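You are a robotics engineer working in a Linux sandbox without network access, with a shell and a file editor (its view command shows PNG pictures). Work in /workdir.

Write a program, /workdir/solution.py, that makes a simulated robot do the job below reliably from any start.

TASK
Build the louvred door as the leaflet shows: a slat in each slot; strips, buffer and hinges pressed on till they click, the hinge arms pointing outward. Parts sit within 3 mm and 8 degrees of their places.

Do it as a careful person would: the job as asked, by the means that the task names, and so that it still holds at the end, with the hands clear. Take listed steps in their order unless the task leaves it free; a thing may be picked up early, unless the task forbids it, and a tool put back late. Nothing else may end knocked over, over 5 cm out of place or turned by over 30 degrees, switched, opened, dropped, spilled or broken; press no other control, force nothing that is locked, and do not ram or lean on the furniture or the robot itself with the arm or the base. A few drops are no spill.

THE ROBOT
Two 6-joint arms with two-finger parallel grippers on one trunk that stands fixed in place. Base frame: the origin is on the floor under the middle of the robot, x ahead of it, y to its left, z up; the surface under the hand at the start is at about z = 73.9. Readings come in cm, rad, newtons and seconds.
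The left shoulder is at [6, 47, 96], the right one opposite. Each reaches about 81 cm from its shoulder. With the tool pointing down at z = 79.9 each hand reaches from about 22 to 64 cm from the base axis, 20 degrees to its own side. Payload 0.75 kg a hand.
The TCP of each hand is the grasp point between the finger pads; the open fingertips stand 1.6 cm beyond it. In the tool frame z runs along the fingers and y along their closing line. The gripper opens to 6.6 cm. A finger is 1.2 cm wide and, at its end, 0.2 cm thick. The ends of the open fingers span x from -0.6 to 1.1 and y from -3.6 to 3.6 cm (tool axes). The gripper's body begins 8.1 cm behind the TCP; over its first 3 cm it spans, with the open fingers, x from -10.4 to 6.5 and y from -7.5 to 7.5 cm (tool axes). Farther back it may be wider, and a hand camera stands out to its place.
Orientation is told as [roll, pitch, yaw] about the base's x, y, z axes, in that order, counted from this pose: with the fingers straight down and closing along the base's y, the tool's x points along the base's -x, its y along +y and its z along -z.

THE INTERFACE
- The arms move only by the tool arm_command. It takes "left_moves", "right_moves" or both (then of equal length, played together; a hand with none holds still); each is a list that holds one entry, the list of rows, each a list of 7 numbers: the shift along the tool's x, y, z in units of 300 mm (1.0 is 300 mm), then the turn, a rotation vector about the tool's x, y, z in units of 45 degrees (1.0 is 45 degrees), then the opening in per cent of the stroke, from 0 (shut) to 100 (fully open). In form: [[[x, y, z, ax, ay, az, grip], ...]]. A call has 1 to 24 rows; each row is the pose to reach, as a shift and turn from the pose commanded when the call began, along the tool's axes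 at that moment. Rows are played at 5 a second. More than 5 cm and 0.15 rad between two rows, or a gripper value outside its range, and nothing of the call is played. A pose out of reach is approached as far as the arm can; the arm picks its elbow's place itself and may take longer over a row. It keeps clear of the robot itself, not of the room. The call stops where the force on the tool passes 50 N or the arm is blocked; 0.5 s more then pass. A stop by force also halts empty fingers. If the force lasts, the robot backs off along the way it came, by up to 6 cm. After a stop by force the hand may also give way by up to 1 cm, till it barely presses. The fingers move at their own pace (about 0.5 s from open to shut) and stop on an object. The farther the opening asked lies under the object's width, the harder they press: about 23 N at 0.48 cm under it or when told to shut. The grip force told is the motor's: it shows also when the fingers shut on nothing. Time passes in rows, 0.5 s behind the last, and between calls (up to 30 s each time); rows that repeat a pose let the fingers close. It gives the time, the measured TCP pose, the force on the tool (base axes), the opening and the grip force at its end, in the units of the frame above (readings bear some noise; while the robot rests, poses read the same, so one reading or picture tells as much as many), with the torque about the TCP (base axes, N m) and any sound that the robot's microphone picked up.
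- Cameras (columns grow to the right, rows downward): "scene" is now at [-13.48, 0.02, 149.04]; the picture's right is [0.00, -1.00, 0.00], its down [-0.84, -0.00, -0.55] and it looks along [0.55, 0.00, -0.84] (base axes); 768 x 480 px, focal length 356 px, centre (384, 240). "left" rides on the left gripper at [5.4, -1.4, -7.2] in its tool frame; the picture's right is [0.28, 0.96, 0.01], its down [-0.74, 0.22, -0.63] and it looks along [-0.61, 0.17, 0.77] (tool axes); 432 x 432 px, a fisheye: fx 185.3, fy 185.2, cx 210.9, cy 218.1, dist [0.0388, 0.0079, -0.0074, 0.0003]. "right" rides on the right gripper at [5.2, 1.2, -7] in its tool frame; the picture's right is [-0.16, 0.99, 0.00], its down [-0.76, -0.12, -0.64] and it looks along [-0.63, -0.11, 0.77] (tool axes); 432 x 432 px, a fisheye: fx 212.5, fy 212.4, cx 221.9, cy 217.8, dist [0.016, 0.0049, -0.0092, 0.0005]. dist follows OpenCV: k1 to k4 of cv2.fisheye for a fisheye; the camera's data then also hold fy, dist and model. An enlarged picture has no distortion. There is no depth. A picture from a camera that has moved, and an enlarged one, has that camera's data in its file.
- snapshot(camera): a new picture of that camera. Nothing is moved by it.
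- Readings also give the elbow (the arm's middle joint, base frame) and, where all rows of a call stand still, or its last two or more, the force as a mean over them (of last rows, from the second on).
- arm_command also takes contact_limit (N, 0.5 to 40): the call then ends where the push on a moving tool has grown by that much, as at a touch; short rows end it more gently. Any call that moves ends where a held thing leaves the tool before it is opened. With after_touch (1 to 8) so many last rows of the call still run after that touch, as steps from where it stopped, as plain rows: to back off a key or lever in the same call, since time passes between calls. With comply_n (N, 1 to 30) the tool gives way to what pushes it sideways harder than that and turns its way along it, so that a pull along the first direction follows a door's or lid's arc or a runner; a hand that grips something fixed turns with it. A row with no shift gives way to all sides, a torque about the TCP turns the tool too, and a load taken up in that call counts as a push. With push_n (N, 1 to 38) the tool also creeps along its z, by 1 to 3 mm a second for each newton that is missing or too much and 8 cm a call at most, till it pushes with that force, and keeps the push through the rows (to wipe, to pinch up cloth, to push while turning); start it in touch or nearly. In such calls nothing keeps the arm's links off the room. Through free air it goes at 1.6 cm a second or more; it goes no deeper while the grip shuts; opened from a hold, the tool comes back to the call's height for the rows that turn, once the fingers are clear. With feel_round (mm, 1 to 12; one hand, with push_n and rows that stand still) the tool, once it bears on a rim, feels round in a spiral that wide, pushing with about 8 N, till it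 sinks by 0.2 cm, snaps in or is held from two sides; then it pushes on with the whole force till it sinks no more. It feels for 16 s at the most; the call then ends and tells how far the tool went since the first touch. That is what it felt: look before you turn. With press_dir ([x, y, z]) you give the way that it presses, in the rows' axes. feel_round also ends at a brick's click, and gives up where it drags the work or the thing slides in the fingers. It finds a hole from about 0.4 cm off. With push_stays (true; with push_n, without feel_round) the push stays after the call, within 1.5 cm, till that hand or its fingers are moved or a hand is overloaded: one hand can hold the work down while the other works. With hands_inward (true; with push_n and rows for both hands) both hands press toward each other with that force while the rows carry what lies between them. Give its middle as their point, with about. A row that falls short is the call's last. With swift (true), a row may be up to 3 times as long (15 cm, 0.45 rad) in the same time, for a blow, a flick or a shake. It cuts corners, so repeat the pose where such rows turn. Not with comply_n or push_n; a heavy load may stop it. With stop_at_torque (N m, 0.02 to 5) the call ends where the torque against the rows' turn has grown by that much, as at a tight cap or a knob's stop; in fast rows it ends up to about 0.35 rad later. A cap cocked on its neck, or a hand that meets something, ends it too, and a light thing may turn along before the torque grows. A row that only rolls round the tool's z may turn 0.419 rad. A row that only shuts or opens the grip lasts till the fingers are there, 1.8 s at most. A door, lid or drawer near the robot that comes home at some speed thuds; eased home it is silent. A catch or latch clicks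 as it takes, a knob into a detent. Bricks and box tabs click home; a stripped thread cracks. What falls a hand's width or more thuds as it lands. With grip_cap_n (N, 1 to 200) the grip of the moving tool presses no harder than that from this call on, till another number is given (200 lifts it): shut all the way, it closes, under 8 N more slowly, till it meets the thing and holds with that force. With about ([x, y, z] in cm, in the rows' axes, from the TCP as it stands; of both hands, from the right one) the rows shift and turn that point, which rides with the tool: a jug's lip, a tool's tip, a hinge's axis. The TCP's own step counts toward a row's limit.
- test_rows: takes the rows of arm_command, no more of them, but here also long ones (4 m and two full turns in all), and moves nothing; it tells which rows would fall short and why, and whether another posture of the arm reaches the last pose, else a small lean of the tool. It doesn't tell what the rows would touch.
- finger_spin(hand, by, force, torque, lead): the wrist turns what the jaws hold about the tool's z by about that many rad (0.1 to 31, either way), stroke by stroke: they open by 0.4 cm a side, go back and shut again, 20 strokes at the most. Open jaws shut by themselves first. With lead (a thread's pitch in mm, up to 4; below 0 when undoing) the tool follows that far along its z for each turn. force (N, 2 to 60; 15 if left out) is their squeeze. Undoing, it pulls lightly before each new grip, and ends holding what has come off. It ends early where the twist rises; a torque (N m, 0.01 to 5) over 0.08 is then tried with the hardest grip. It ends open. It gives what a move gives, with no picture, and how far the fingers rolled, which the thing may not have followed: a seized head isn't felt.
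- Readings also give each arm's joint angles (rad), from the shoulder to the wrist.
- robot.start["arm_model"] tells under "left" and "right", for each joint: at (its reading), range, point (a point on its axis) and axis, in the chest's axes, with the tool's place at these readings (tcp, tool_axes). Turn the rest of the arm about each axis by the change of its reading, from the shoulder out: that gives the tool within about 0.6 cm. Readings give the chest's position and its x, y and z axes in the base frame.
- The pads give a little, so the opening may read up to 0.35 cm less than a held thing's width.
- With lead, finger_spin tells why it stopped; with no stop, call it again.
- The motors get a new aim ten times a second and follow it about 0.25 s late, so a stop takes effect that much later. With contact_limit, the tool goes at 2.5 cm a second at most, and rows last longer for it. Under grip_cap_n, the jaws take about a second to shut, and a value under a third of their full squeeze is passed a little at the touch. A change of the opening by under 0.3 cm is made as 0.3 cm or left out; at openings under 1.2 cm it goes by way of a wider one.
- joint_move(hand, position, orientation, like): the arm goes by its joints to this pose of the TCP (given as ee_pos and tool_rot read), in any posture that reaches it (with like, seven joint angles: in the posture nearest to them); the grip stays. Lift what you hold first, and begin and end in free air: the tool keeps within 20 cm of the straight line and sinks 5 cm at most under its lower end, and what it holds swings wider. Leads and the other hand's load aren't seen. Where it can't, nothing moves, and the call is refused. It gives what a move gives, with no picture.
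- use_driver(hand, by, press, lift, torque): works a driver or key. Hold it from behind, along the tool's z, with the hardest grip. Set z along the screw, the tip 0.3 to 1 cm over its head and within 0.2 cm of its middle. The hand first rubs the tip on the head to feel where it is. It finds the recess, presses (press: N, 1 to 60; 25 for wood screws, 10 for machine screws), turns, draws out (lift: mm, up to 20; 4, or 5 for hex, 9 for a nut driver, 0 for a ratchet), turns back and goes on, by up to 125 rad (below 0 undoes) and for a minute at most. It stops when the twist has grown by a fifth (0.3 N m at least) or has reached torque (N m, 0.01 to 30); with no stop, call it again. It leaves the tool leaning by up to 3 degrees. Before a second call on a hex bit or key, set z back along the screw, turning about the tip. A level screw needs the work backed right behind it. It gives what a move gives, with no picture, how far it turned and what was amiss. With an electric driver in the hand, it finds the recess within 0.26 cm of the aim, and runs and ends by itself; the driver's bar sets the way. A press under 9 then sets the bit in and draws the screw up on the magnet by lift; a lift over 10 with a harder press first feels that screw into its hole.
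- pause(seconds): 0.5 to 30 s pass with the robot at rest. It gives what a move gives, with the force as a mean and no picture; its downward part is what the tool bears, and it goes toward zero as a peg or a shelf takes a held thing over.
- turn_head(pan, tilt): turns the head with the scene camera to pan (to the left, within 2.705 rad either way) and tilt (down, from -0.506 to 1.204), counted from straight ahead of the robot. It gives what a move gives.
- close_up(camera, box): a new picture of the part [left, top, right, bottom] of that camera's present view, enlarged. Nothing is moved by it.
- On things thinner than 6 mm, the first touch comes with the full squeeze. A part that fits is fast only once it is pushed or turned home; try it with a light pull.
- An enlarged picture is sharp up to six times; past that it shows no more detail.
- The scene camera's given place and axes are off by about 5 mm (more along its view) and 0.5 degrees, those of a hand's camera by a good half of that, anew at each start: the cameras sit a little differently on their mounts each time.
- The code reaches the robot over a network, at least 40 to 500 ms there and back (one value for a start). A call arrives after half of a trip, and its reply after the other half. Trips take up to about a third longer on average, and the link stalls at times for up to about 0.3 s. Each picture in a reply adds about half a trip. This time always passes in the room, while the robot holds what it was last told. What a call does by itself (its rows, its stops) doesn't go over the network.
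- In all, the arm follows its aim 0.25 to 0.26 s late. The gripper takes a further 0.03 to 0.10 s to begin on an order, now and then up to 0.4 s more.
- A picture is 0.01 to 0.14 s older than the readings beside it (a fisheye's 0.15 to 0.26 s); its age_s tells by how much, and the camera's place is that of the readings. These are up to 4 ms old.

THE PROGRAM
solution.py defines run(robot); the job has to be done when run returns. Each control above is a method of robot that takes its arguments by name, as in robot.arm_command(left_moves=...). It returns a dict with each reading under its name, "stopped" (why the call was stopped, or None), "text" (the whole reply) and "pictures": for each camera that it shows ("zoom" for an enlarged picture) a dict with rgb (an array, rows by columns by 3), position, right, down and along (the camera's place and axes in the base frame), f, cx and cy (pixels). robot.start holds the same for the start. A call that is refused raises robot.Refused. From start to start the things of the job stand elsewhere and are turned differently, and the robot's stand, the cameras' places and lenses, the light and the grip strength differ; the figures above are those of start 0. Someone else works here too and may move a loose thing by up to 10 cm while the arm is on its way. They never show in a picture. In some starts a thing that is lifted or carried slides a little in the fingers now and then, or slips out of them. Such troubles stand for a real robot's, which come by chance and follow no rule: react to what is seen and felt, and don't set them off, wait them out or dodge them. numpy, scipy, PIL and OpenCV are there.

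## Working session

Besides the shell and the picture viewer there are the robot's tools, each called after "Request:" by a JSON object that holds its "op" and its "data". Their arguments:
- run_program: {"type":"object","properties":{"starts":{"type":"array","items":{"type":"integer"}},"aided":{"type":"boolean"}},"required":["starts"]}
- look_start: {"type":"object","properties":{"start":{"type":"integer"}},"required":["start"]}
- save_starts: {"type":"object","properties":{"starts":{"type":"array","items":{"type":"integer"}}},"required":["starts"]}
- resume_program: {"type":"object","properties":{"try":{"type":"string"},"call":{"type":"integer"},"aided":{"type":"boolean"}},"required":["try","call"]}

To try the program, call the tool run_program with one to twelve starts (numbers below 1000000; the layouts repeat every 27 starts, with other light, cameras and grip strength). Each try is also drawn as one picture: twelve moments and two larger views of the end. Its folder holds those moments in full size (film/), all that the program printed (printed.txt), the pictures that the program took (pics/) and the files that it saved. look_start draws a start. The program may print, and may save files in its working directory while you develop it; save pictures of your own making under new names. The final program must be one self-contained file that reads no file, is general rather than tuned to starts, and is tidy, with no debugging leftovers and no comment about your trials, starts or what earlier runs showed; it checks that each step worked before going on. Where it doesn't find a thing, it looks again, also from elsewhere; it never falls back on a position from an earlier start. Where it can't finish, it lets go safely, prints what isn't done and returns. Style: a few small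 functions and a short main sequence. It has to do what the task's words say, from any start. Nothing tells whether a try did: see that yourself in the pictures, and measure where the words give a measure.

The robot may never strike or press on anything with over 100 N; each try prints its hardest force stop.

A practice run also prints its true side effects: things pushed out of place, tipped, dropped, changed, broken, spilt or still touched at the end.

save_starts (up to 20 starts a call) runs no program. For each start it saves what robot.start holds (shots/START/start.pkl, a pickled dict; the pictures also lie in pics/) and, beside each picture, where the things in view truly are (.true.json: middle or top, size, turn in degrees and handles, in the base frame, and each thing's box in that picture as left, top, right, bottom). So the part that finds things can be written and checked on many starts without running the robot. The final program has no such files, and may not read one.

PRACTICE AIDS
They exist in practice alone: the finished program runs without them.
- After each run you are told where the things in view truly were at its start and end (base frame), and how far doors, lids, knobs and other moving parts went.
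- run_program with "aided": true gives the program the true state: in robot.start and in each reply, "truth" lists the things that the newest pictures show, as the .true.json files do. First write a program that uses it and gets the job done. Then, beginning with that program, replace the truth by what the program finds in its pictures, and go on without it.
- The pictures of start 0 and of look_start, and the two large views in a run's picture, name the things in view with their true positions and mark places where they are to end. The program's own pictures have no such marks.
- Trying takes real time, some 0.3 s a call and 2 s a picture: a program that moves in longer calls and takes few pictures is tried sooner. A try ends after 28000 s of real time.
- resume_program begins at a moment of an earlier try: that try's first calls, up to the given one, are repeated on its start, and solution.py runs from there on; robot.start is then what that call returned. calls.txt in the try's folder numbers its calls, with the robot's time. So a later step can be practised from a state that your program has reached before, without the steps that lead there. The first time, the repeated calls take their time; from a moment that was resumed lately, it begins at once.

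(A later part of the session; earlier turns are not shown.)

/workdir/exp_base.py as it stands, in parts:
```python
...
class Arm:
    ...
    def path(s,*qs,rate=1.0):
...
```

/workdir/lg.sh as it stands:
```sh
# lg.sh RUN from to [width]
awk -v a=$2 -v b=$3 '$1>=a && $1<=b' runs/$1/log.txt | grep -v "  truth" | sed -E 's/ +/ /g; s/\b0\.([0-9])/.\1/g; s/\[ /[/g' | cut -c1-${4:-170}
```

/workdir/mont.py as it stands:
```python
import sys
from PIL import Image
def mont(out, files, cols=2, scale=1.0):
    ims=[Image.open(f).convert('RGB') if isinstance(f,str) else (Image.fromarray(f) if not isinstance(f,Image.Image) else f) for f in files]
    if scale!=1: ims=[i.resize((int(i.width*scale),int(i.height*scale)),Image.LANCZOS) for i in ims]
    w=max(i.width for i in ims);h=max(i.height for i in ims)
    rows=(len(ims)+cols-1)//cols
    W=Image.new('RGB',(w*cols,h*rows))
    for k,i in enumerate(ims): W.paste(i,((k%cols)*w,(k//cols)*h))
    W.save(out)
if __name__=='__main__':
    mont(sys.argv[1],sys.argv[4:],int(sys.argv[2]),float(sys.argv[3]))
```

```bash
cd /workdir && sh lg.sh 040_start234 1 985 150 | grep -E "make room|DROP|NOW| frame \[" ; sh lg.sh 040_start234 891 975 150 | grep -v -E "find (hinge|buffer|holder)|rel |misfit|frame \[" | awk '!($2=="pick" && s[$1]++>1)' | head -50; python mont.py v.png 1 0.5 runs/040_start234/f0960_*.jpg
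```

```text
 10 frame [.45, .47, .51, .58, .68, .84] 1.03 [39.564 -7.27 77.13 0. 0. -.327]
 58 frame [.44, .51, .59, .69, .85] 1.02 [39.36 -7.626 76.483 0. 0. -.326]
 74 DROP slat [45.896 46.442 82.474] 7.08
 82 NOW [([45.0, 41.2, 73.4], 102.0, 0)]
 88 frame [.36, .44, .51, .69, .85, .86] 1.02 [39.36 -7.625 76.483 0. 0. -.326]
 395 DROP slat [57.922 46.593 82.433] 4.07
 402 NOW [([57.6, 43.7, 74.9], -98.0, 4), ([45.0, 41.2, 73.4], 102.0, 0)]
 408 frame [.41, .55, .64, .8] 1.02 [39.347 -7.569 76.483 0. 0. -.329]
 773 DROP strip [53.476 -29.679 82.873] 3.16
 781 NOW [([53.3, -31.0, 73.9], 164.0, 0), ([35.1, -41.1, 73.9], -9.0, 0)]
 787 frame [.36, .39, .42, .52, .61, .76] 1.02 [39.336 -7.587 76.444 0. .001 -.329]
 891 DROP strip [53.056 -36.14 85.937] 6.01
 899 NOW [([36.9, -15.5, 77.4], 161.0, 0), ([53.6, -38.9, 73.8], 172.0, 96)]
 905 frame [.38, .39, .49, .6, .71] 1.02 [39.329 -7.603 76.483 0. 0. -.328]
 973 frame [.27, .28, .3, .34, .39, .45] 1.02 [34.156 -2.492 76.482 0. 0. -.457]
 983 frame [.27, .28, .3, .34, .4, .46] 1.02 [34.146 -2.492 76.482 0. 0. -.457]
 891 DROP strip [53.056 -36.14 85.937] 6.01
 894 FAILED dropped
 899 NOW [([36.9, -15.5, 77.4], 161.0, 0), ([53.6, -38.9, 73.8], 172.0, 96)]
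 905 find racked slat 0 ['8', '8', '5']
 905 find strip 3 ['*70', '41', '47', '34', '34', '29'] [53.7 -37.6 73.8]
 912 find strip 1 ['*66', '66', '66', '61'] [53.6 -37.5 74. ]
 912 find strip 1 ['*66', '66', '65', '61'] [53.6 -37.5 74. ]
 912 pick right w1.6 at [-.2 3.1 .8] z[1. 0. -0.] x[0. -1. -0.] 7.8 0 [0. 0. 0.]
 917 look pick [.93] 134/145 166/176 w83 like .9 [-.02 .02 .06 .01 -0. 0. ]
 921 err 0 [.159 -.132 .325 .002 .004 .004] 1.36
 922 closed 1.52 1.6
 926 look lifted [.9] 117/133 140/151 w84 like .79 [-.2 -.01 -.27 -.02 -.01 0. ]
 926 bring inf 5.07 0
 926 swap w1.5 at [0. 2.5 1.1] z[0. -.5 -.9] x[-0. -.9 .5]
 935 look meet [.2, .68] 147/223 32/59 140/188 w56 like .83 [.05 .02 .08 -.01 .01 .01]
 939 err 0 [-0. -.06 -.077 -.001 0. .001] 1.61
 940 closed 1.31 1.5
 947 look taken [.73] 68/110 92/127 185/235 w62 like .83 [-.06 -.06 .09 .01 .01 .02]
 949 bring 1.23 6.01 -1
 951 witness 114 4.42
 955 err 2.82 [.067 .166 -.164 -.001 -.001 -.001] 1.47
 960 look hover [.4, .37] 83/111 110/305 24/131 w22 | 14/160 79/305 21/155 w12 like .64 [.04 -.01 .14 .01 -0. -.01] [-0. 0. -.03 -0. 0. -.01]
 960 FAILED the strip is not where it should be
 973 FAILED the door frame is not to be seen
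```

View /workdir/v.png

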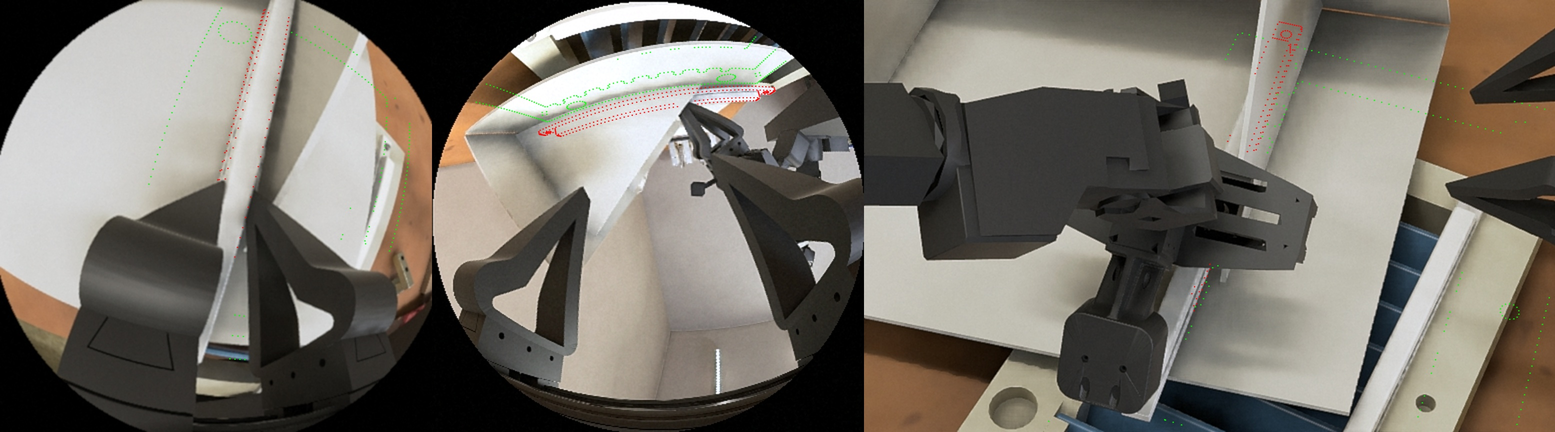

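```bash
cd /workdir && ls runs/040_start234 | awk '/^(f|k|cell)0?(8[89]|9)/' | tr '\n' ' '; grep -h TEXT runs/040_start234/log.txt | tail -5 | cut -c1-200; sed -n 926,956p runs/040_start234/calls.txt | tr '\n' ';'; python - <<'E'
import glob,os,subprocess
run='040_start234'
names=sorted((os.path.basename(f)[:-4] for f in glob.glob(f'runs/{run}/pics/*.png')),key=lambda n:int(n.split('_')[0]))[3:]
calls=[int(l.split()[0]) for l in open(f'runs/{run}/calls.txt') if 'snapshot' in l or 'close_up' in l]
S=[(c,n) for n,c in zip(names,calls) if c in (899,) or 927<=c<=947 or (n.endswith('scene') and 960<c<970)]
print(S); subprocess.run(['python','mont.py','v.png','4','0.55']+[f'runs/{run}/pics/{n}.png' for c,n in S])
E
```

```text
f0880_pick.jpg f0889_lifted.jpg f0905_survey.jpg f0912_about.jpg f0917_pick.jpg f0926_lifted.jpg f0935_meet.jpg f0947_taken.jpg f0960_hover.jpg k0912_about.pkl k0960_bad.pkl  861    TEXT ['heard: snap'] ['heard']
926 1564.8 s close_up;927 1570.5 s arm_command;928 1573.8 s arm_command;929 1575.4 s arm_command;930 1579.8 s arm_command;931 1581.1 s pause;932 1581.3 s snapshot;933 1582.7 s pause;934 1583.0 s snapshot;935 1583.4 s close_up;936 1589.7 s arm_command;937 1591.9 s arm_command;938 1593.8 s arm_command;939 1595.2 s arm_command;940 1596.7 s arm_command;941 1598.7 s arm_command;942 1601.1 s arm_command;943 1602.4 s pause;944 1602.6 s snapshot;945 1604.0 s pause;946 1604.2 s snapshot;947 1604.6 s close_up;948 1610.0 s arm_command;949 1612.4 s arm_command;950 1617.5 s arm_command;951 1619.9 s arm_command;952 1623.0 s arm_command;953 1628.0 s arm_command;954 1630.9 s arm_command;955 1632.7 s arm_command;956 1633.9 s pause;[(899, '957_scene'), (932, '991_left'), (934, '993_right'), (935, '994_zoom'), (944, '1003_left'), (946, '1005_right'), (947, '1006_zoom'),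 (967, '1026_scene')]
```

View /workdir/v.png

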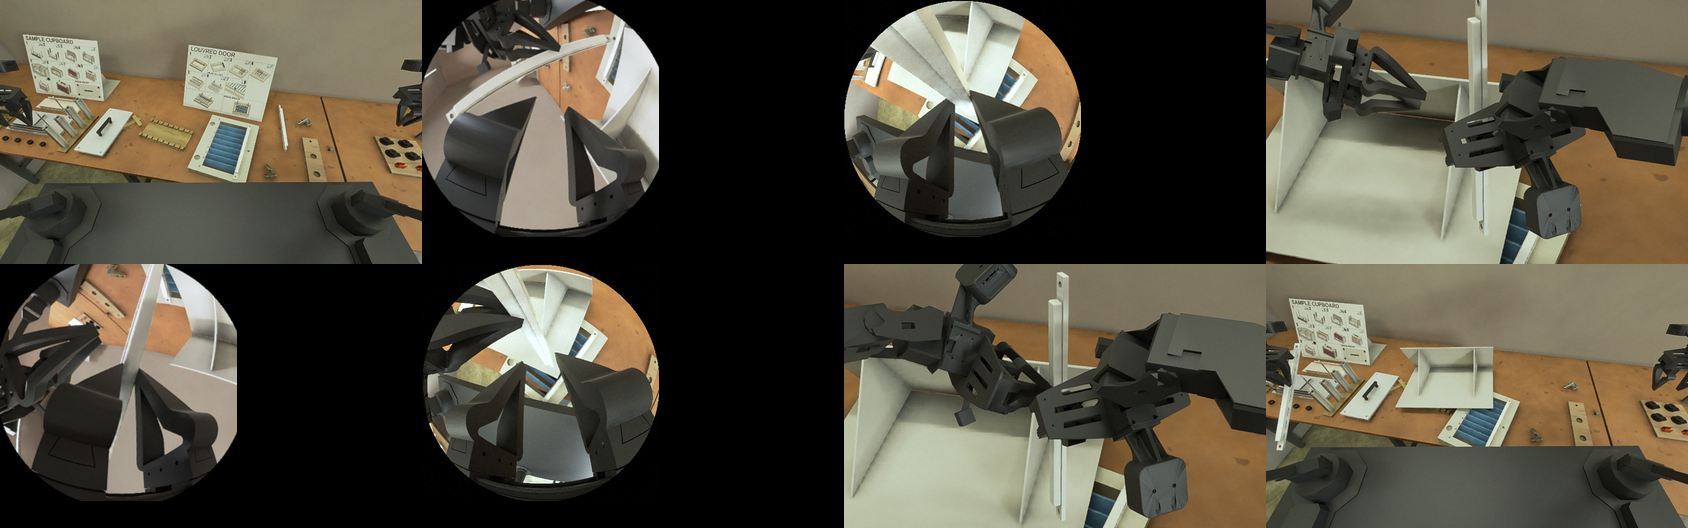

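```bash
cd /workdir && ls && wc -l src/*.py
```

```text
__pycache__
a.png
a0640.png
a0702.png
a0729.png
a114.png
a115.png
a120.png
a125.png
arm_obs.pkl
b.txt
b49_new.txt
b49_old.txt
b56_e23.txt
b56_new.txt
b56_old.txt
b58_e23.txt
b58_new.txt
b58_old.txt
bak
build.py
bundle.py
crop.py
dev.py
e1.py
e10.py
e11.py
e12.py
e13.py
e14.py
e15.py
e16.py
e17.py
e18.py
e19.py
e2.py
e20.py
e21.py
e22.py
e23.py
e24.py
e25.py
e26.py
e27.py
e3.py
e4.py
e5.py
e6.py
e7.py
e8.py
e9.py
ed.py
exp_app.py
exp_base.py
exp_cal.py
exp_press.py
exp_slats.py
final.py
h49.sh
h58.py
hard10.pkl
hard17.pkl
hb
lg.sh
mont.py
o1
o1.png
o2
o_0.txt
o_1.txt
o_2.txt
o_3.txt
o_4.txt
pano
pics
runs
shots
slips.py
sol_bench.py
sol_dev.py
sol_drop.py
sol_near.py
solution.py
src
st.py
start0
t1.py
t10.py
t11.py
t12.py
t13.py
t13.sh
t14.py
t15.py
t16.py
t17.py
t18.py
t19.py
t2.py
t20.py
t21.py
t22.py
t23.py
t24.py
t25.py
t26.py
t27.py
t28.py
t29.py
t3.py
t30.py
t31.py
t32.py
t33.py
t34.py
t35.py
t36.py
t37.py
t38.py
t39.py
t4.py
t40.py
t41.py
t42.py
t43.py
t44.py
t45.py
t46.py
t47.py
t48.py
t49.py
t49.sh
t5.py
t50.py
t51.py
t51.sh
t52.py
t53.py
t54.py
t55.py
t56.py
t56.sh
t57.py
t58.py
t58.sh
t59.py
t6.py
t60.py
t61.py
t62.py
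t63.py
t64.py
t65.py
t66.py
t67.py
t68.py
t69.py
t7.py
t70.py
t71.py
t72.py
t73.py
t74.py
t75.py
t76.py
t8.py
t9.py
v
v.png
x1
x2
   87 src/a_geom.py
  341 src/b_vision.py
   98 src/c_shapes.py
  171 src/d_arm.py
  255 src/e_cell.py
  170 src/f_plan.py
  388 src/g_find.py
  413 src/h_skills.py
   67 src/z_main.py
 1990 total
```

```bash
cd /workdir && cat src/g_find.py
```

```text
# ---------------------------------------------------------------- finding things

# A thing's paint, how long its straight edges show, how it may rest (its direction that points down, and its height
# over the bench), and the least likeness at which it counts as found.
Look = collections.namedtuple("Look", "paint lengths rests least")
HINGE_DOWNS = [-Z, (0, 0.62, -0.78), (0.3, 0.57, -0.77), (-0.3, 0.57, -0.77), (0.86, 0, 0.5), (-0.86, 0, 0.5), Z, (0, -1, 0.2)]
LOOKS = {
    "frame": Look("cream", (8, 40), [(-Z, 0)], 0.52),
    "holder": Look("wood", (5, 31), [(-Z, 0), (X, 0)], 0.58),
    "racked slat": Look("lit blue", (4, 22), [(-Z, 0.8)], 0.62),
    "slat": Look("blue", (4, 20), [(X, 0)], 0.5),
    "strip": Look("white", (6, 36), [(-Z, 0), (X, 0), (Z, 0)], 0.58),
    "hinge": Look("steel", (1.2, 7), [(down, 0) for down in HINGE_DOWNS] + [(-Z, 0.55)], 0.5),
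    "buffer": Look("grey", (0.5, 3.2), [(X, 0)], 0.33),
}
FOUND_PLAY = np.array([0.4, 0.4, 0.1, 0.03, 0.03, 0.06])
CLOSE_PLAY = np.array([0.4, 0.4, 0.3, 0.09, 0.09, 0.06])


def surface(samples, depth=0.0):
    """The places of edge samples on the rounded surface, or that deep under it."""
    return samples[:, :3] + (samples[:, 12:13] - depth) * unit(samples[:, 6:9] + samples[:, 9:12])


def spots(shape, paint):
    """Points just inside a shape, where its paint shows."""
    rims = shape.samples[size(shape.samples[:, 6:9] - shape.samples[:, 9:12]) > 0.1]
    if paint == "lit blue":
        rims = rims[rims[:, 2] > rims[:, 2].max() - 0.05]
    return surface(rims[np.linspace(0, len(rims) - 1, 24).astype(int)], 0.25)


def guesses(view, shape, down, level, segments):
    """Poses of a shape resting at a level, such that one of its long edges runs along one of the segments."""
    R = Rotation.align_vectors(-Z, down)[0].as_matrix()
    P, along = surface(shape.samples) @ R.T, shape.samples[:, 3:6] @ R.T
    _, line, count = np.unique(np.c_[np.cross(P, along), along].round(2), axis=0, return_inverse=True, return_counts=True)
    usable = np.flatnonzero((count[line] > 0.6 * count.max()) & (np.abs(along[:, 2]) < 0.8))
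    i, j = (index.ravel() for index in np.meshgrid(np.arange(len(segments)), usable[::len(usable) // 250 + 1]))
    points = view.ground(segments.mean(1)[i], level + P[j, 2] - np.min(shape.skin @ R[2]))
    plane = np.cross(*view.rays(segments).swapaxes(0, 1))[i]
    heading = np.arctan2(plane[:, 1], plane[:, 0]) - np.arctan2(along[j, 1], along[j, 0])
    swing = np.arccos(np.clip(-plane[:, 2] * along[j, 2] / size(plane[:, :2]) / size(along[j, :2]), -1, 1))
    j, points = np.r_[j, j], np.r_[points, points]
    poses = np.tile(np.eye(4), (len(j), 1, 1))
    poses[:, :3, :3] = Rotation.from_rotvec(np.outer(np.r_[heading + swing, heading - swing], Z)).as_matrix() @ R
    poses[:, :3, 3] = points - np.einsum("nij,nj->ni", poses[:, :3, :3], surface(shape.samples)[j])
    sight = np.einsum("nij,ni->nj", poses[:, :3, :3], view.eye[:3, 3] - points)
    facing = np.sum(np.einsum("nki,ni->nk", shape.samples[j, 6:12].reshape(-1, 2, 3), sight) > 0, 1)
    return poses[(facing == 1) | (facing * shape.samples[j, 13] == 2)]


def painted(view, shape, paint, poses, unseen, trust=0.0):
    """How well the colours suit a shape at each of these poses; unseen(points) tells which points don't count."""
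    T = inv(view.eye) @ poses
    points = apply(T, spots(shape, paint))
    seen = ~unseen(points.reshape(-1, 3)).reshape(points.shape[:2]) + 1e-6
    share = np.average(view.at(view.paints[paint], view.project(points)), 1, seen)
    share = trust + (share - trust) * (3 * seen.mean(1)).clip(0, 1)
    if not len(shape.dots):
        return share
    tone = np.average(view.at(view.tone, view.project(points)).mean(2), 1, seen)
    dots = apply(T, shape.dots)
    black = ((tone[:, None] - view.at(view.tone, view.project(dots)).mean(2)) / 0.2).clip(0, 1)
    black[unseen(dots.reshape(-1, 3)).reshape(black.shape)] = 0.7
    facing = (4 * -np.sum(T[:, :3, 2] * unit(T[:, :3, 3]), 1) + 4 * (paint == "grey")).clip(0, 1)
    return share * (0.9 + facing * (0.5 * black.mean(1) - 0.4))


def edged(view, paint, uv, normals, rim, tolerance):
    """How well the picture bears out each edge sample; beyond an outline the paint should end, which can't be told on the door."""
    weight, on_door = (0.2, 0.5) if paint in ("steel", "wood") else (0.6, 0)
    beyond = np.where(view.at(view.door, uv + 4 * normals), on_door, view.at(view.paints[paint], uv + 4 * normals))
    return (1 - weight * rim * beyond) / (1 + (view.edge_distance(uv, normals) / tolerance) ** 2)


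def outlined(view, shape, paint, poses, covered):
    """How well the edges suit a shape at each of these poses; covered ones count a little against it."""
    samples = shape.samples[RANDOM.permutation(len(shape.samples))[:160]]
    T = inv(view.eye) @ poses
    f1, f2 = (inv(T)[:, :3, 3] @ n.T - np.sum(n * samples[:, :3], 1) for n in (samples[:, 6:9], samples[:, 9:12]))
    i, j = np.nonzero((f1 * f2 < 0) | ((f1 > 0) & (samples[:, 13] > 0)))
    uv, ahead, inside = (view.project(np.einsum("nij,nj->ni", T[i, :3, :3], P[j]) + T[i, :3, 3])
                         for P in (surface(samples), surface(samples) + 0.01 * samples[:, 3:6], surface(samples, 0.1)))
    normals = unit(ahead - uv)[:, ::-1] * [1, -1]
    normals[np.sum(normals * (inside - uv), 1) > 0] *= -1
    borne = edged(view, paint, uv, normals, f1[i, j] * f2[i, j] < 0, 2.5)
    seen = ~view.at(covered, uv) & view.shows(uv)
    return np.bincount(i, borne * seen, len(T)) / (np.bincount(i, 0.4 + 0.6 * seen, len(T)) + 1)


def upright(poses):
    """A little less than 1 for poses that are upside down, as these are rare."""
    return np.where(poses[..., 2, 2] < -0.7, 0.85, 1)


def rating(view, shape, paint, poses, covered, most=6000):
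    """Colours and edges together; only the poses with the best colours are rated."""
    colours = painted(view, shape, paint, poses, lambda P: view.at(covered, view.project(P)))
    good, scores = np.flatnonzero(colours > max(0.3, np.sort(colours)[-most:].min(initial=1) - 1e-3)), np.zeros(len(poses))
    for some in np.array_split(good, len(good) // 4000 + 1):
        scores[some] = colours[some] * outlined(view, shape, paint, poses[some], covered)
    return scores * upright(poses)


def breed(kind, views, poses, vary):
    """The pose of a part that suits the views best, bred from these; vary(poses, k) gives changed ones."""
    masks, paint = [view.covered(view.bodies) for view in views], LOOKS[kind.name].paint
    for k in np.geomspace(1, 0.1, 8):
        scores = sum(rating(view, kind.shape, paint, poses, mask, 1500) for view, mask in zip(views, masks))
        best = poses[np.argsort(-scores)[:30]]
        poses = np.r_[best, vary(best.repeat(10, 0), k)]
    return best[0]


def evidence(fit, paint):
    """For each view of a fit: how well the colours suit its first thing, how well each edge sample does, and how many are hidden."""
    for view, ((shape, T), *others) in zip(fit.views, fit.scenes(fit.x)):
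        P, along, rim = view.edges(shape, T)
        seen = ~hidden(apply(T, P), others)
        colours = painted(view, shape, paint, (view.eye @ T)[None], lambda P: hidden(P, others) | ~view.shows(view.project(P)), 0.6)
        yield colours[0], edged(view, paint, *view.place(T, P[seen], along[seen]), rim[seen], 2.0), np.sum(~seen)


def likeness(fit, paint):
    """All that in one figure (0 to 1); what is hidden counts a little against the thing."""
    found = list(evidence(fit, paint))
    expected = 3 + sum(len(edges) + 0.2 * unseen / len(found) for _, edges, unseen in found)
    return sum(colours * edges.sum() for colours, edges, _ in found) / expected


def proposals(cell, view, name, shape, rests, known, area):
    """Rated poses of a thing in an area of a view, away from the known things."""
    paint, (shortest, longest), _, _ = LOOKS[name]
    covered, ends = view.covered(scene_of(known)), view.ground(view.segments, cell.table + 1.5)
    middles, lengths = ends.mean(1)[:, :2], size(ends[:, 0] - ends[:, 1])
    keep = (lengths > shortest) & (lengths < longest) & np.all(middles.clip(*area) == middles, 1)
    keep &= ~view.at(covered, view.segments.mean(1))
    keep &= ~hidden(apply(inv(view.eye), ends.mean(1)), [(body, inv(view.eye) @ T) for body, T in view.bodies])
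    poses, scores = np.zeros((0, 4, 4)), np.zeros(0)
    for down, level in rests * bool(keep.any()):
        more = guesses(view, shape, down, cell.table + level, view.segments[keep])
        rated = rating(view, shape, paint, more, covered, min(6000, 48000 // len(rests)))
        poses, scores = np.r_[poses, more[rated > 0.1]], np.r_[scores, rated[rated > 0.1]]
    return poses, scores


def candidates(cell, view, name, shape, count, known, area=WORK_AREA):
    """The likeliest of them for a thing that rests on the bench, each unlike the others."""
    poses, scores = proposals(cell, view, name, shape, LOOKS[name].rests, known, area)
    points, best = apply(poses, shape.skin.mean(0)[None])[:, 0], []
    while len(best) < count and np.any(scores > 0.1):
        i = np.argmax(scores)
        best.append(Thing(name, shape, poses[i]))
        apart = size(points - points[i])
        axes = np.sum(poses[:, :3, :3] * poses[i, :3, :3], 1)
        alike = axes[:, 2] > 0.9 if name == "buffer" else (axes if name in ("hinge", "frame") else np.abs(axes)).min(1) > 0.97
        overlaps = (apart < 2.5) | (clearance(shape, apply(inv(poses[i]), points)[:, None]) < 1)
        scores = scores * np.where(alike & (apart < min(2.5, 0.15 * LOOKS[name].lengths[1])), 0, 1 - 0.1 * overlaps)
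    return best


def unobstructed(cell, shape, poses):
    """At which poses a shape is not sunk in the door, another part or the backdrop."""
    points = apply(poses, spots(shape, None))[:, :, None]
    solids = [thing for thing in cell.things() if thing.name not in ("rack", "holder")]
    return np.any([clearance(thing.bulk, apply(inv(thing.pose), points)) < 0 for thing in solids], 0).mean(1) < 0.3


def sift(cell, things, views, count, play):
    """Fits each of the things to the views and sorts them, the best first; gives up to count that are borne out."""
    for thing in things:
        fit = cell.fit({thing: play}, views, live=False).refine()
        thing.likeness, thing.place = likeness(fit, LOOKS[thing.name].paint), thing.nudged(untwist(fit.x[:6]))
        thing.likeness *= unobstructed(cell, thing.shape, thing.pose[None])[0]
    things.sort(key=lambda thing: -thing.likeness * upright(thing.pose))
    trace_rated([(thing.likeness, thing) for thing in things])
    found = []
    for thing in (thing for thing in things if thing.likeness > LOOKS[thing.name].least):
        uv = views[0].pixels(apply(thing.pose, spots(thing.shape, LOOKS[thing.name].paint)))
        near = [other for other in found if gap(other.bulk, thing.bulk, inv(other.pose) @ thing.pose) < 1.5]
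        if views[0].at(views[0].covered(scene_of(near)), uv).mean() < 0.4:
            found.append(thing)
    log("find", things and things[0].name, count, [("*" if t in found else "") + "%d" % (100 * t.likeness) for t in things[:count + 3]], *[t.pose[:3, 3].round(1) for t in found[:3]])
    return found[:count]


def find(cell, view, name, shape, count):
    """Up to count more things of a kind that the panorama shows."""
    things = candidates(cell, view, name, shape, count + 10, cell.things())
    return sift(cell, things, [view], count, FOUND_PLAY)


def possible(cell, kind, poses):
    """Those of the poses at which a part is not sunk in anything."""
    poses = poses[cell.room(cell.arms[0], kind.shape.scaled(0.87, False), poses) > -0.15]
    return poses[unobstructed(cell, kind.shape, poses)]


def jostled(cell, kind, poses, k):
    """Possible poses of a part near these; k tells how near."""
    levers = np.array([size(np.cross(kind.shape.skin, axis)).max() for axis in (X, Y, Z)])
    return possible(cell, kind, poses @ scatter(k * np.r_[0.6, 0.6, 0.6, 0.6 / levers], len(poses)))


def tumbled(cell, kind, views, area, lead):
    """Sets of likely poses of a part that may lean on something or lie on top of it."""
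    yield jostled(cell, kind, backed(np.array([lead] * 9000), np.outer(np.linspace(cell.table - lead[2, 3], 0, 9000), Z)), 3)
    for view in views:
        rests = [(down + RANDOM.normal(0, tilt, 3) * [1, min(1, 3 / kind.shape.skin[:, 1].max()), 1], level)
                 for down, _ in LOOKS[kind.name].rests[:4] for tilt in (0, 0.3, 0.6, 1.5, 3)
                 for level in np.array([0, 1.7, FRAME_HEIGHT]) * cell.scale]
        poses, scores = proposals(cell, view, kind.name, kind.shape, rests, [cell.trunk], area)
        yield possible(cell, kind, poses[np.argsort(-scores)[:5000]])


def turned_over(cell, kind, place):
    """Sets of poses of a part, one for each way to turn it by right angles about its longest piece."""
    piece = max(kind.shape.hulls, key=lambda hull: np.ptp(hull, axis=0).max())
    pivot = pose((piece.min(0) + piece.max(0)) / 2)
    for R in Rotation.create_group("O").as_matrix():
        yield jostled(cell, kind, np.array([place @ pivot @ pose(R=R) @ inv(pivot)] * 600), 2)


def backdrop(cell, recess=0):
    """The leaflets and the wall, as blocks that begin where the bench is last seen, or that much behind."""
    view, blocks = cell.overview, []
    ways = np.array([turn(Z * a)[:3, 0] for a in np.arange(-48, 48.1, 0.5) * DEG])
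    grid = np.r_[view.eye[:2, 3], cell.table] + ways[:, None] * np.arange(125, 50, -0.5)[:, None]
    tones = view.at(view.tone, view.pixels(grid))
    white = np.median(view.at(view.tone, view.pixels(apply(cell.frame.pose, spots(cell.frame.shape, "cream")))), 0)
    bench = size(hue(tones - view.bench)) < size(hue(tones - white))
    bench |= view.at(view.covered(scene_of(cell.things()), 1), view.pixels(grid))
    bench[:, -8:] = True
    labels = ndimage.label(ndimage.binary_opening(bench, np.ones((3, 3))))[0]
    feet = ndimage.median_filter(np.argmax(labels == labels[0, -1], 1), 11)
    rim = cv2.approxPolyDP(grid[np.arange(len(grid)), feet, :2].astype(np.float32), 1.5, False)[:, 0]
    rim = np.c_[rim, np.full(len(rim), cell.table)]
    for a, b in zip(rim, rim[1:]):
        away = np.cross(unit(b - a), Z)
        if away @ unit((a + b) / 2 - np.r_[view.eye[:2, 3], cell.table]) > 0.6:
            foot = np.array([a, b, b + 20 * away, a + 20 * away]) + recess * away
            blocks.append(Thing("backdrop", Shape(1).solid(foot, foot + 30 * Z + 7 * away), pose()))
    return blocks


def find_frame(cell, view):
    """Finds the door frame; the first time, its size too."""
    def fitted(T, scale):
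        def place(x):
            return pose(x[:3]) @ T @ turn(Z * x[3])

        fit = Fit([view], lambda x: [[(FRAME, inv(view.eye) @ place(x) @ scaling(scale + x[4]))]],
                  [0.6, 0.6, 0.01, 0.03, 0.001 if cell.frame else 0.02]).search().refine()
        return fit.match(0), place(fit.x), scale + fit.x[4]

    def best():
        return max(fits, key=lambda fit: fit[0], default=(0, pose(), 1))

    fits = [fitted(cell.frame.place, cell.scale)] if cell.frame else []
    for scale in [cell.scale] if cell.frame else np.arange(0.9, 1.13, 0.025):
        fits += [fitted(guess.place, scale) for guess in candidates(cell, view, "frame", FRAME.scaled(scale), 6, [cell.trunk])]
    fits += [fitted(best()[1] @ turn(Z * angle), best()[2]) for angle in (0, np.pi)]
    match, place, scale = best()
    log("frame", sorted({round(float(f[0]), 2) for f in fits})[-6:], scale, twist(place))
    if match < LOOKS["frame"].least:
        raise Failed("the door frame is not to be seen")
    if not cell.frame:
        cell.scale, cell.frame = scale, Thing("frame", FRAME.scaled(scale), place)
    cell.frame.place = place


def look_over(cell):
    """The panorama, with the arms out of the way."""
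    park(cell, *cell.arms)
    cell.overview = cell.scene_view(cell.robot.picture("scene"))
    return cell.panorama()


def missing(cell, kind):
    return kind.count - sum(part.kind is kind for part in cell.parts)


def enlist(cell, kind, parts, doubtful):
    for part in parts:
        part.kind, part.doubtful = kind, doubtful
    cell.parts += parts


def survey(cell):
    """Finds the loose things anew with the scene camera; their old places and the runners-up are kept as leads."""
    view, slat = look_over(cell), cell.kinds["slat"]
    find_frame(cell, view)
    cell.leads = cell.held_by(None) + cell.leads
    rack, holder = ([thing for thing in cell.fixtures if thing.name == name] for name in ("rack", "holder"))
    cell.parts, cell.fixtures = [part for part in cell.parts if part.holder], []
    racked = find(cell, view, "racked slat", slat.shape, missing(cell, slat))
    enlist(cell, slat, racked, False)
    rack = [bay for bay in rack if all(size((bay.place - part.place)[:3, 3]) > 1.5 for part in racked)]
    rack += [Thing("rack", RACK_BAY.scaled(cell.scale), part.place) for part in racked]
    cell.fixtures = rack + backdrop(cell, 5)
    for name, kind in cell.kinds.items():
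        if count := missing(cell, kind):
            found = find(cell, view, name, kind.shape, count + 2)
            enlist(cell, kind, found[:count], True)
            cell.leads += found[count:]
    cell.fixtures = rack + backdrop(cell) + (find(cell, view, "holder", HOLDER.scaled(cell.scale), 1) or holder)
    show_things(cell, view, "survey")


def make_out(cell, kind, views, area, lead, anyhow):
    """The part that these views show in an area, if any: resting on the bench, or lying anyhow."""
    def bred(seeds):
        vary = functools.partial(jostled, cell, kind)
        return [Thing(kind.name, kind.shape, breed(kind, views, poses, vary)) for poses in seeds if len(poses)]

    known, things = [thing for thing in cell.things() if thing.name != "holder"], [Thing(kind.name, kind.shape, lead)]
    for view in views:
        view.door = view.covered(scene_of([cell.frame] + cell.held_by(cell.frame)))
        things += candidates(cell, view, kind.name, kind.shape, 10, known, area)
    if anyhow:
        things += bred(tumbled(cell, kind, views, area, lead))
    found, least = sift(cell, things, views, 1, CLOSE_PLAY), LOOKS[kind.name].least
    if 0.65 * least < things[0].likeness < 1.15 * least:
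        found = sift(cell, things[:1] + bred(turned_over(cell, kind, things[0].place)), views, 1, CLOSE_PLAY)
    return [thing for thing in found if thing.likeness > 1.06 * least]


def look_about(cell, kind, point, reach, lead, anyhow):
    """Looks for a part about a point, with the scene camera and with a hand's camera from two sides."""
    park(cell, *cell.arms)
    area = point[:2] + [[-reach], [reach]]
    views = [cell.zoom(rectangle(*area.T, point[2]))]
    for k in (1, 1.4, 2):
        arm, hands = max(((arm, vantages(cell, arm, point, k * (11 + reach / 2), 0.35 * k)) for arm in cell.arms), key=lambda pair: len(pair[1]))
        if len(hands) > 3:
            break
    ways = unit(apply(hands, arm.mount[None, :3, 3])[:, 0] - point)
    for _ in range(min(2, len(hands))):
        apart = np.min([size(ways - unit(view.eye[:3, 3] - point)) for view in views], 0)
        travel(cell, arm, hands[np.argmax(apart.clip(0, 0.7) + 1.5 * ways[:, 2])])
        views.insert(0, cell.hand_view(arm))
    keep(cell, "about", views, kind.name, area, lead)
    found = make_out(cell, kind, views, area, lead, anyhow)
    enlist(cell, kind, found, False)
    show_things(cell, views, "about", found)
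    return found[0] if found else None


def hunt(cell, kind, lead):
    """Looks for a part under the place where one was last seen or suspected, and again if it shows up aside of that."""
    found = look_about(cell, kind, np.r_[lead[:2, 3], cell.table + 1], 16, lead, True)
    if not found or size((found.pose - lead)[:2, 3]) < 4:
        return found
    cell.parts.remove(found)
    return look_about(cell, kind, found.skin.mean(0), size(kind.shape.skin).max() + 4, found.pose, True)


def known_part(cell, kind):
    """A part of this kind that is in a hand, or whose place is sure or proves right from near by."""
    def rank(part):
        return not part.holder, part.doubtful, *cell.varied([size(part.pose[:3, 3] - cell.frame.pose[:3, 3]) / 2])

    for part in sorted((part for part in cell.held_by(*cell.arms, None) if part.kind is kind), key=rank):
        if not part.doubtful:
            return part
        cell.parts.remove(part)
        if found := look_about(cell, kind, part.skin.mean(0), size(part.shape.skin).max() + 2, part.pose, False):
            return found
    return None


def next_part(cell, kind):
    """A part of this kind; if need be, the leads are followed and then the whole bench is searched."""
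    part = known_part(cell, kind)
    if not part:
        survey(cell)
        part = known_part(cell, kind)
    places = [lead.pose for lead in cell.leads if lead.shape is kind.shape]
    places += [shift(x, y) for y in (-24, -48, 0, 24, 48) for x in (42, 62, 22)]
    while places and not part:
        part = hunt(cell, kind, places[0])
        places = [place for place in places if size(place[:2, 3] - places[0][:2, 3]) > 7]
    if not part:
        raise Lost(f"a {kind.name} is nowhere to be seen")
    return part
```

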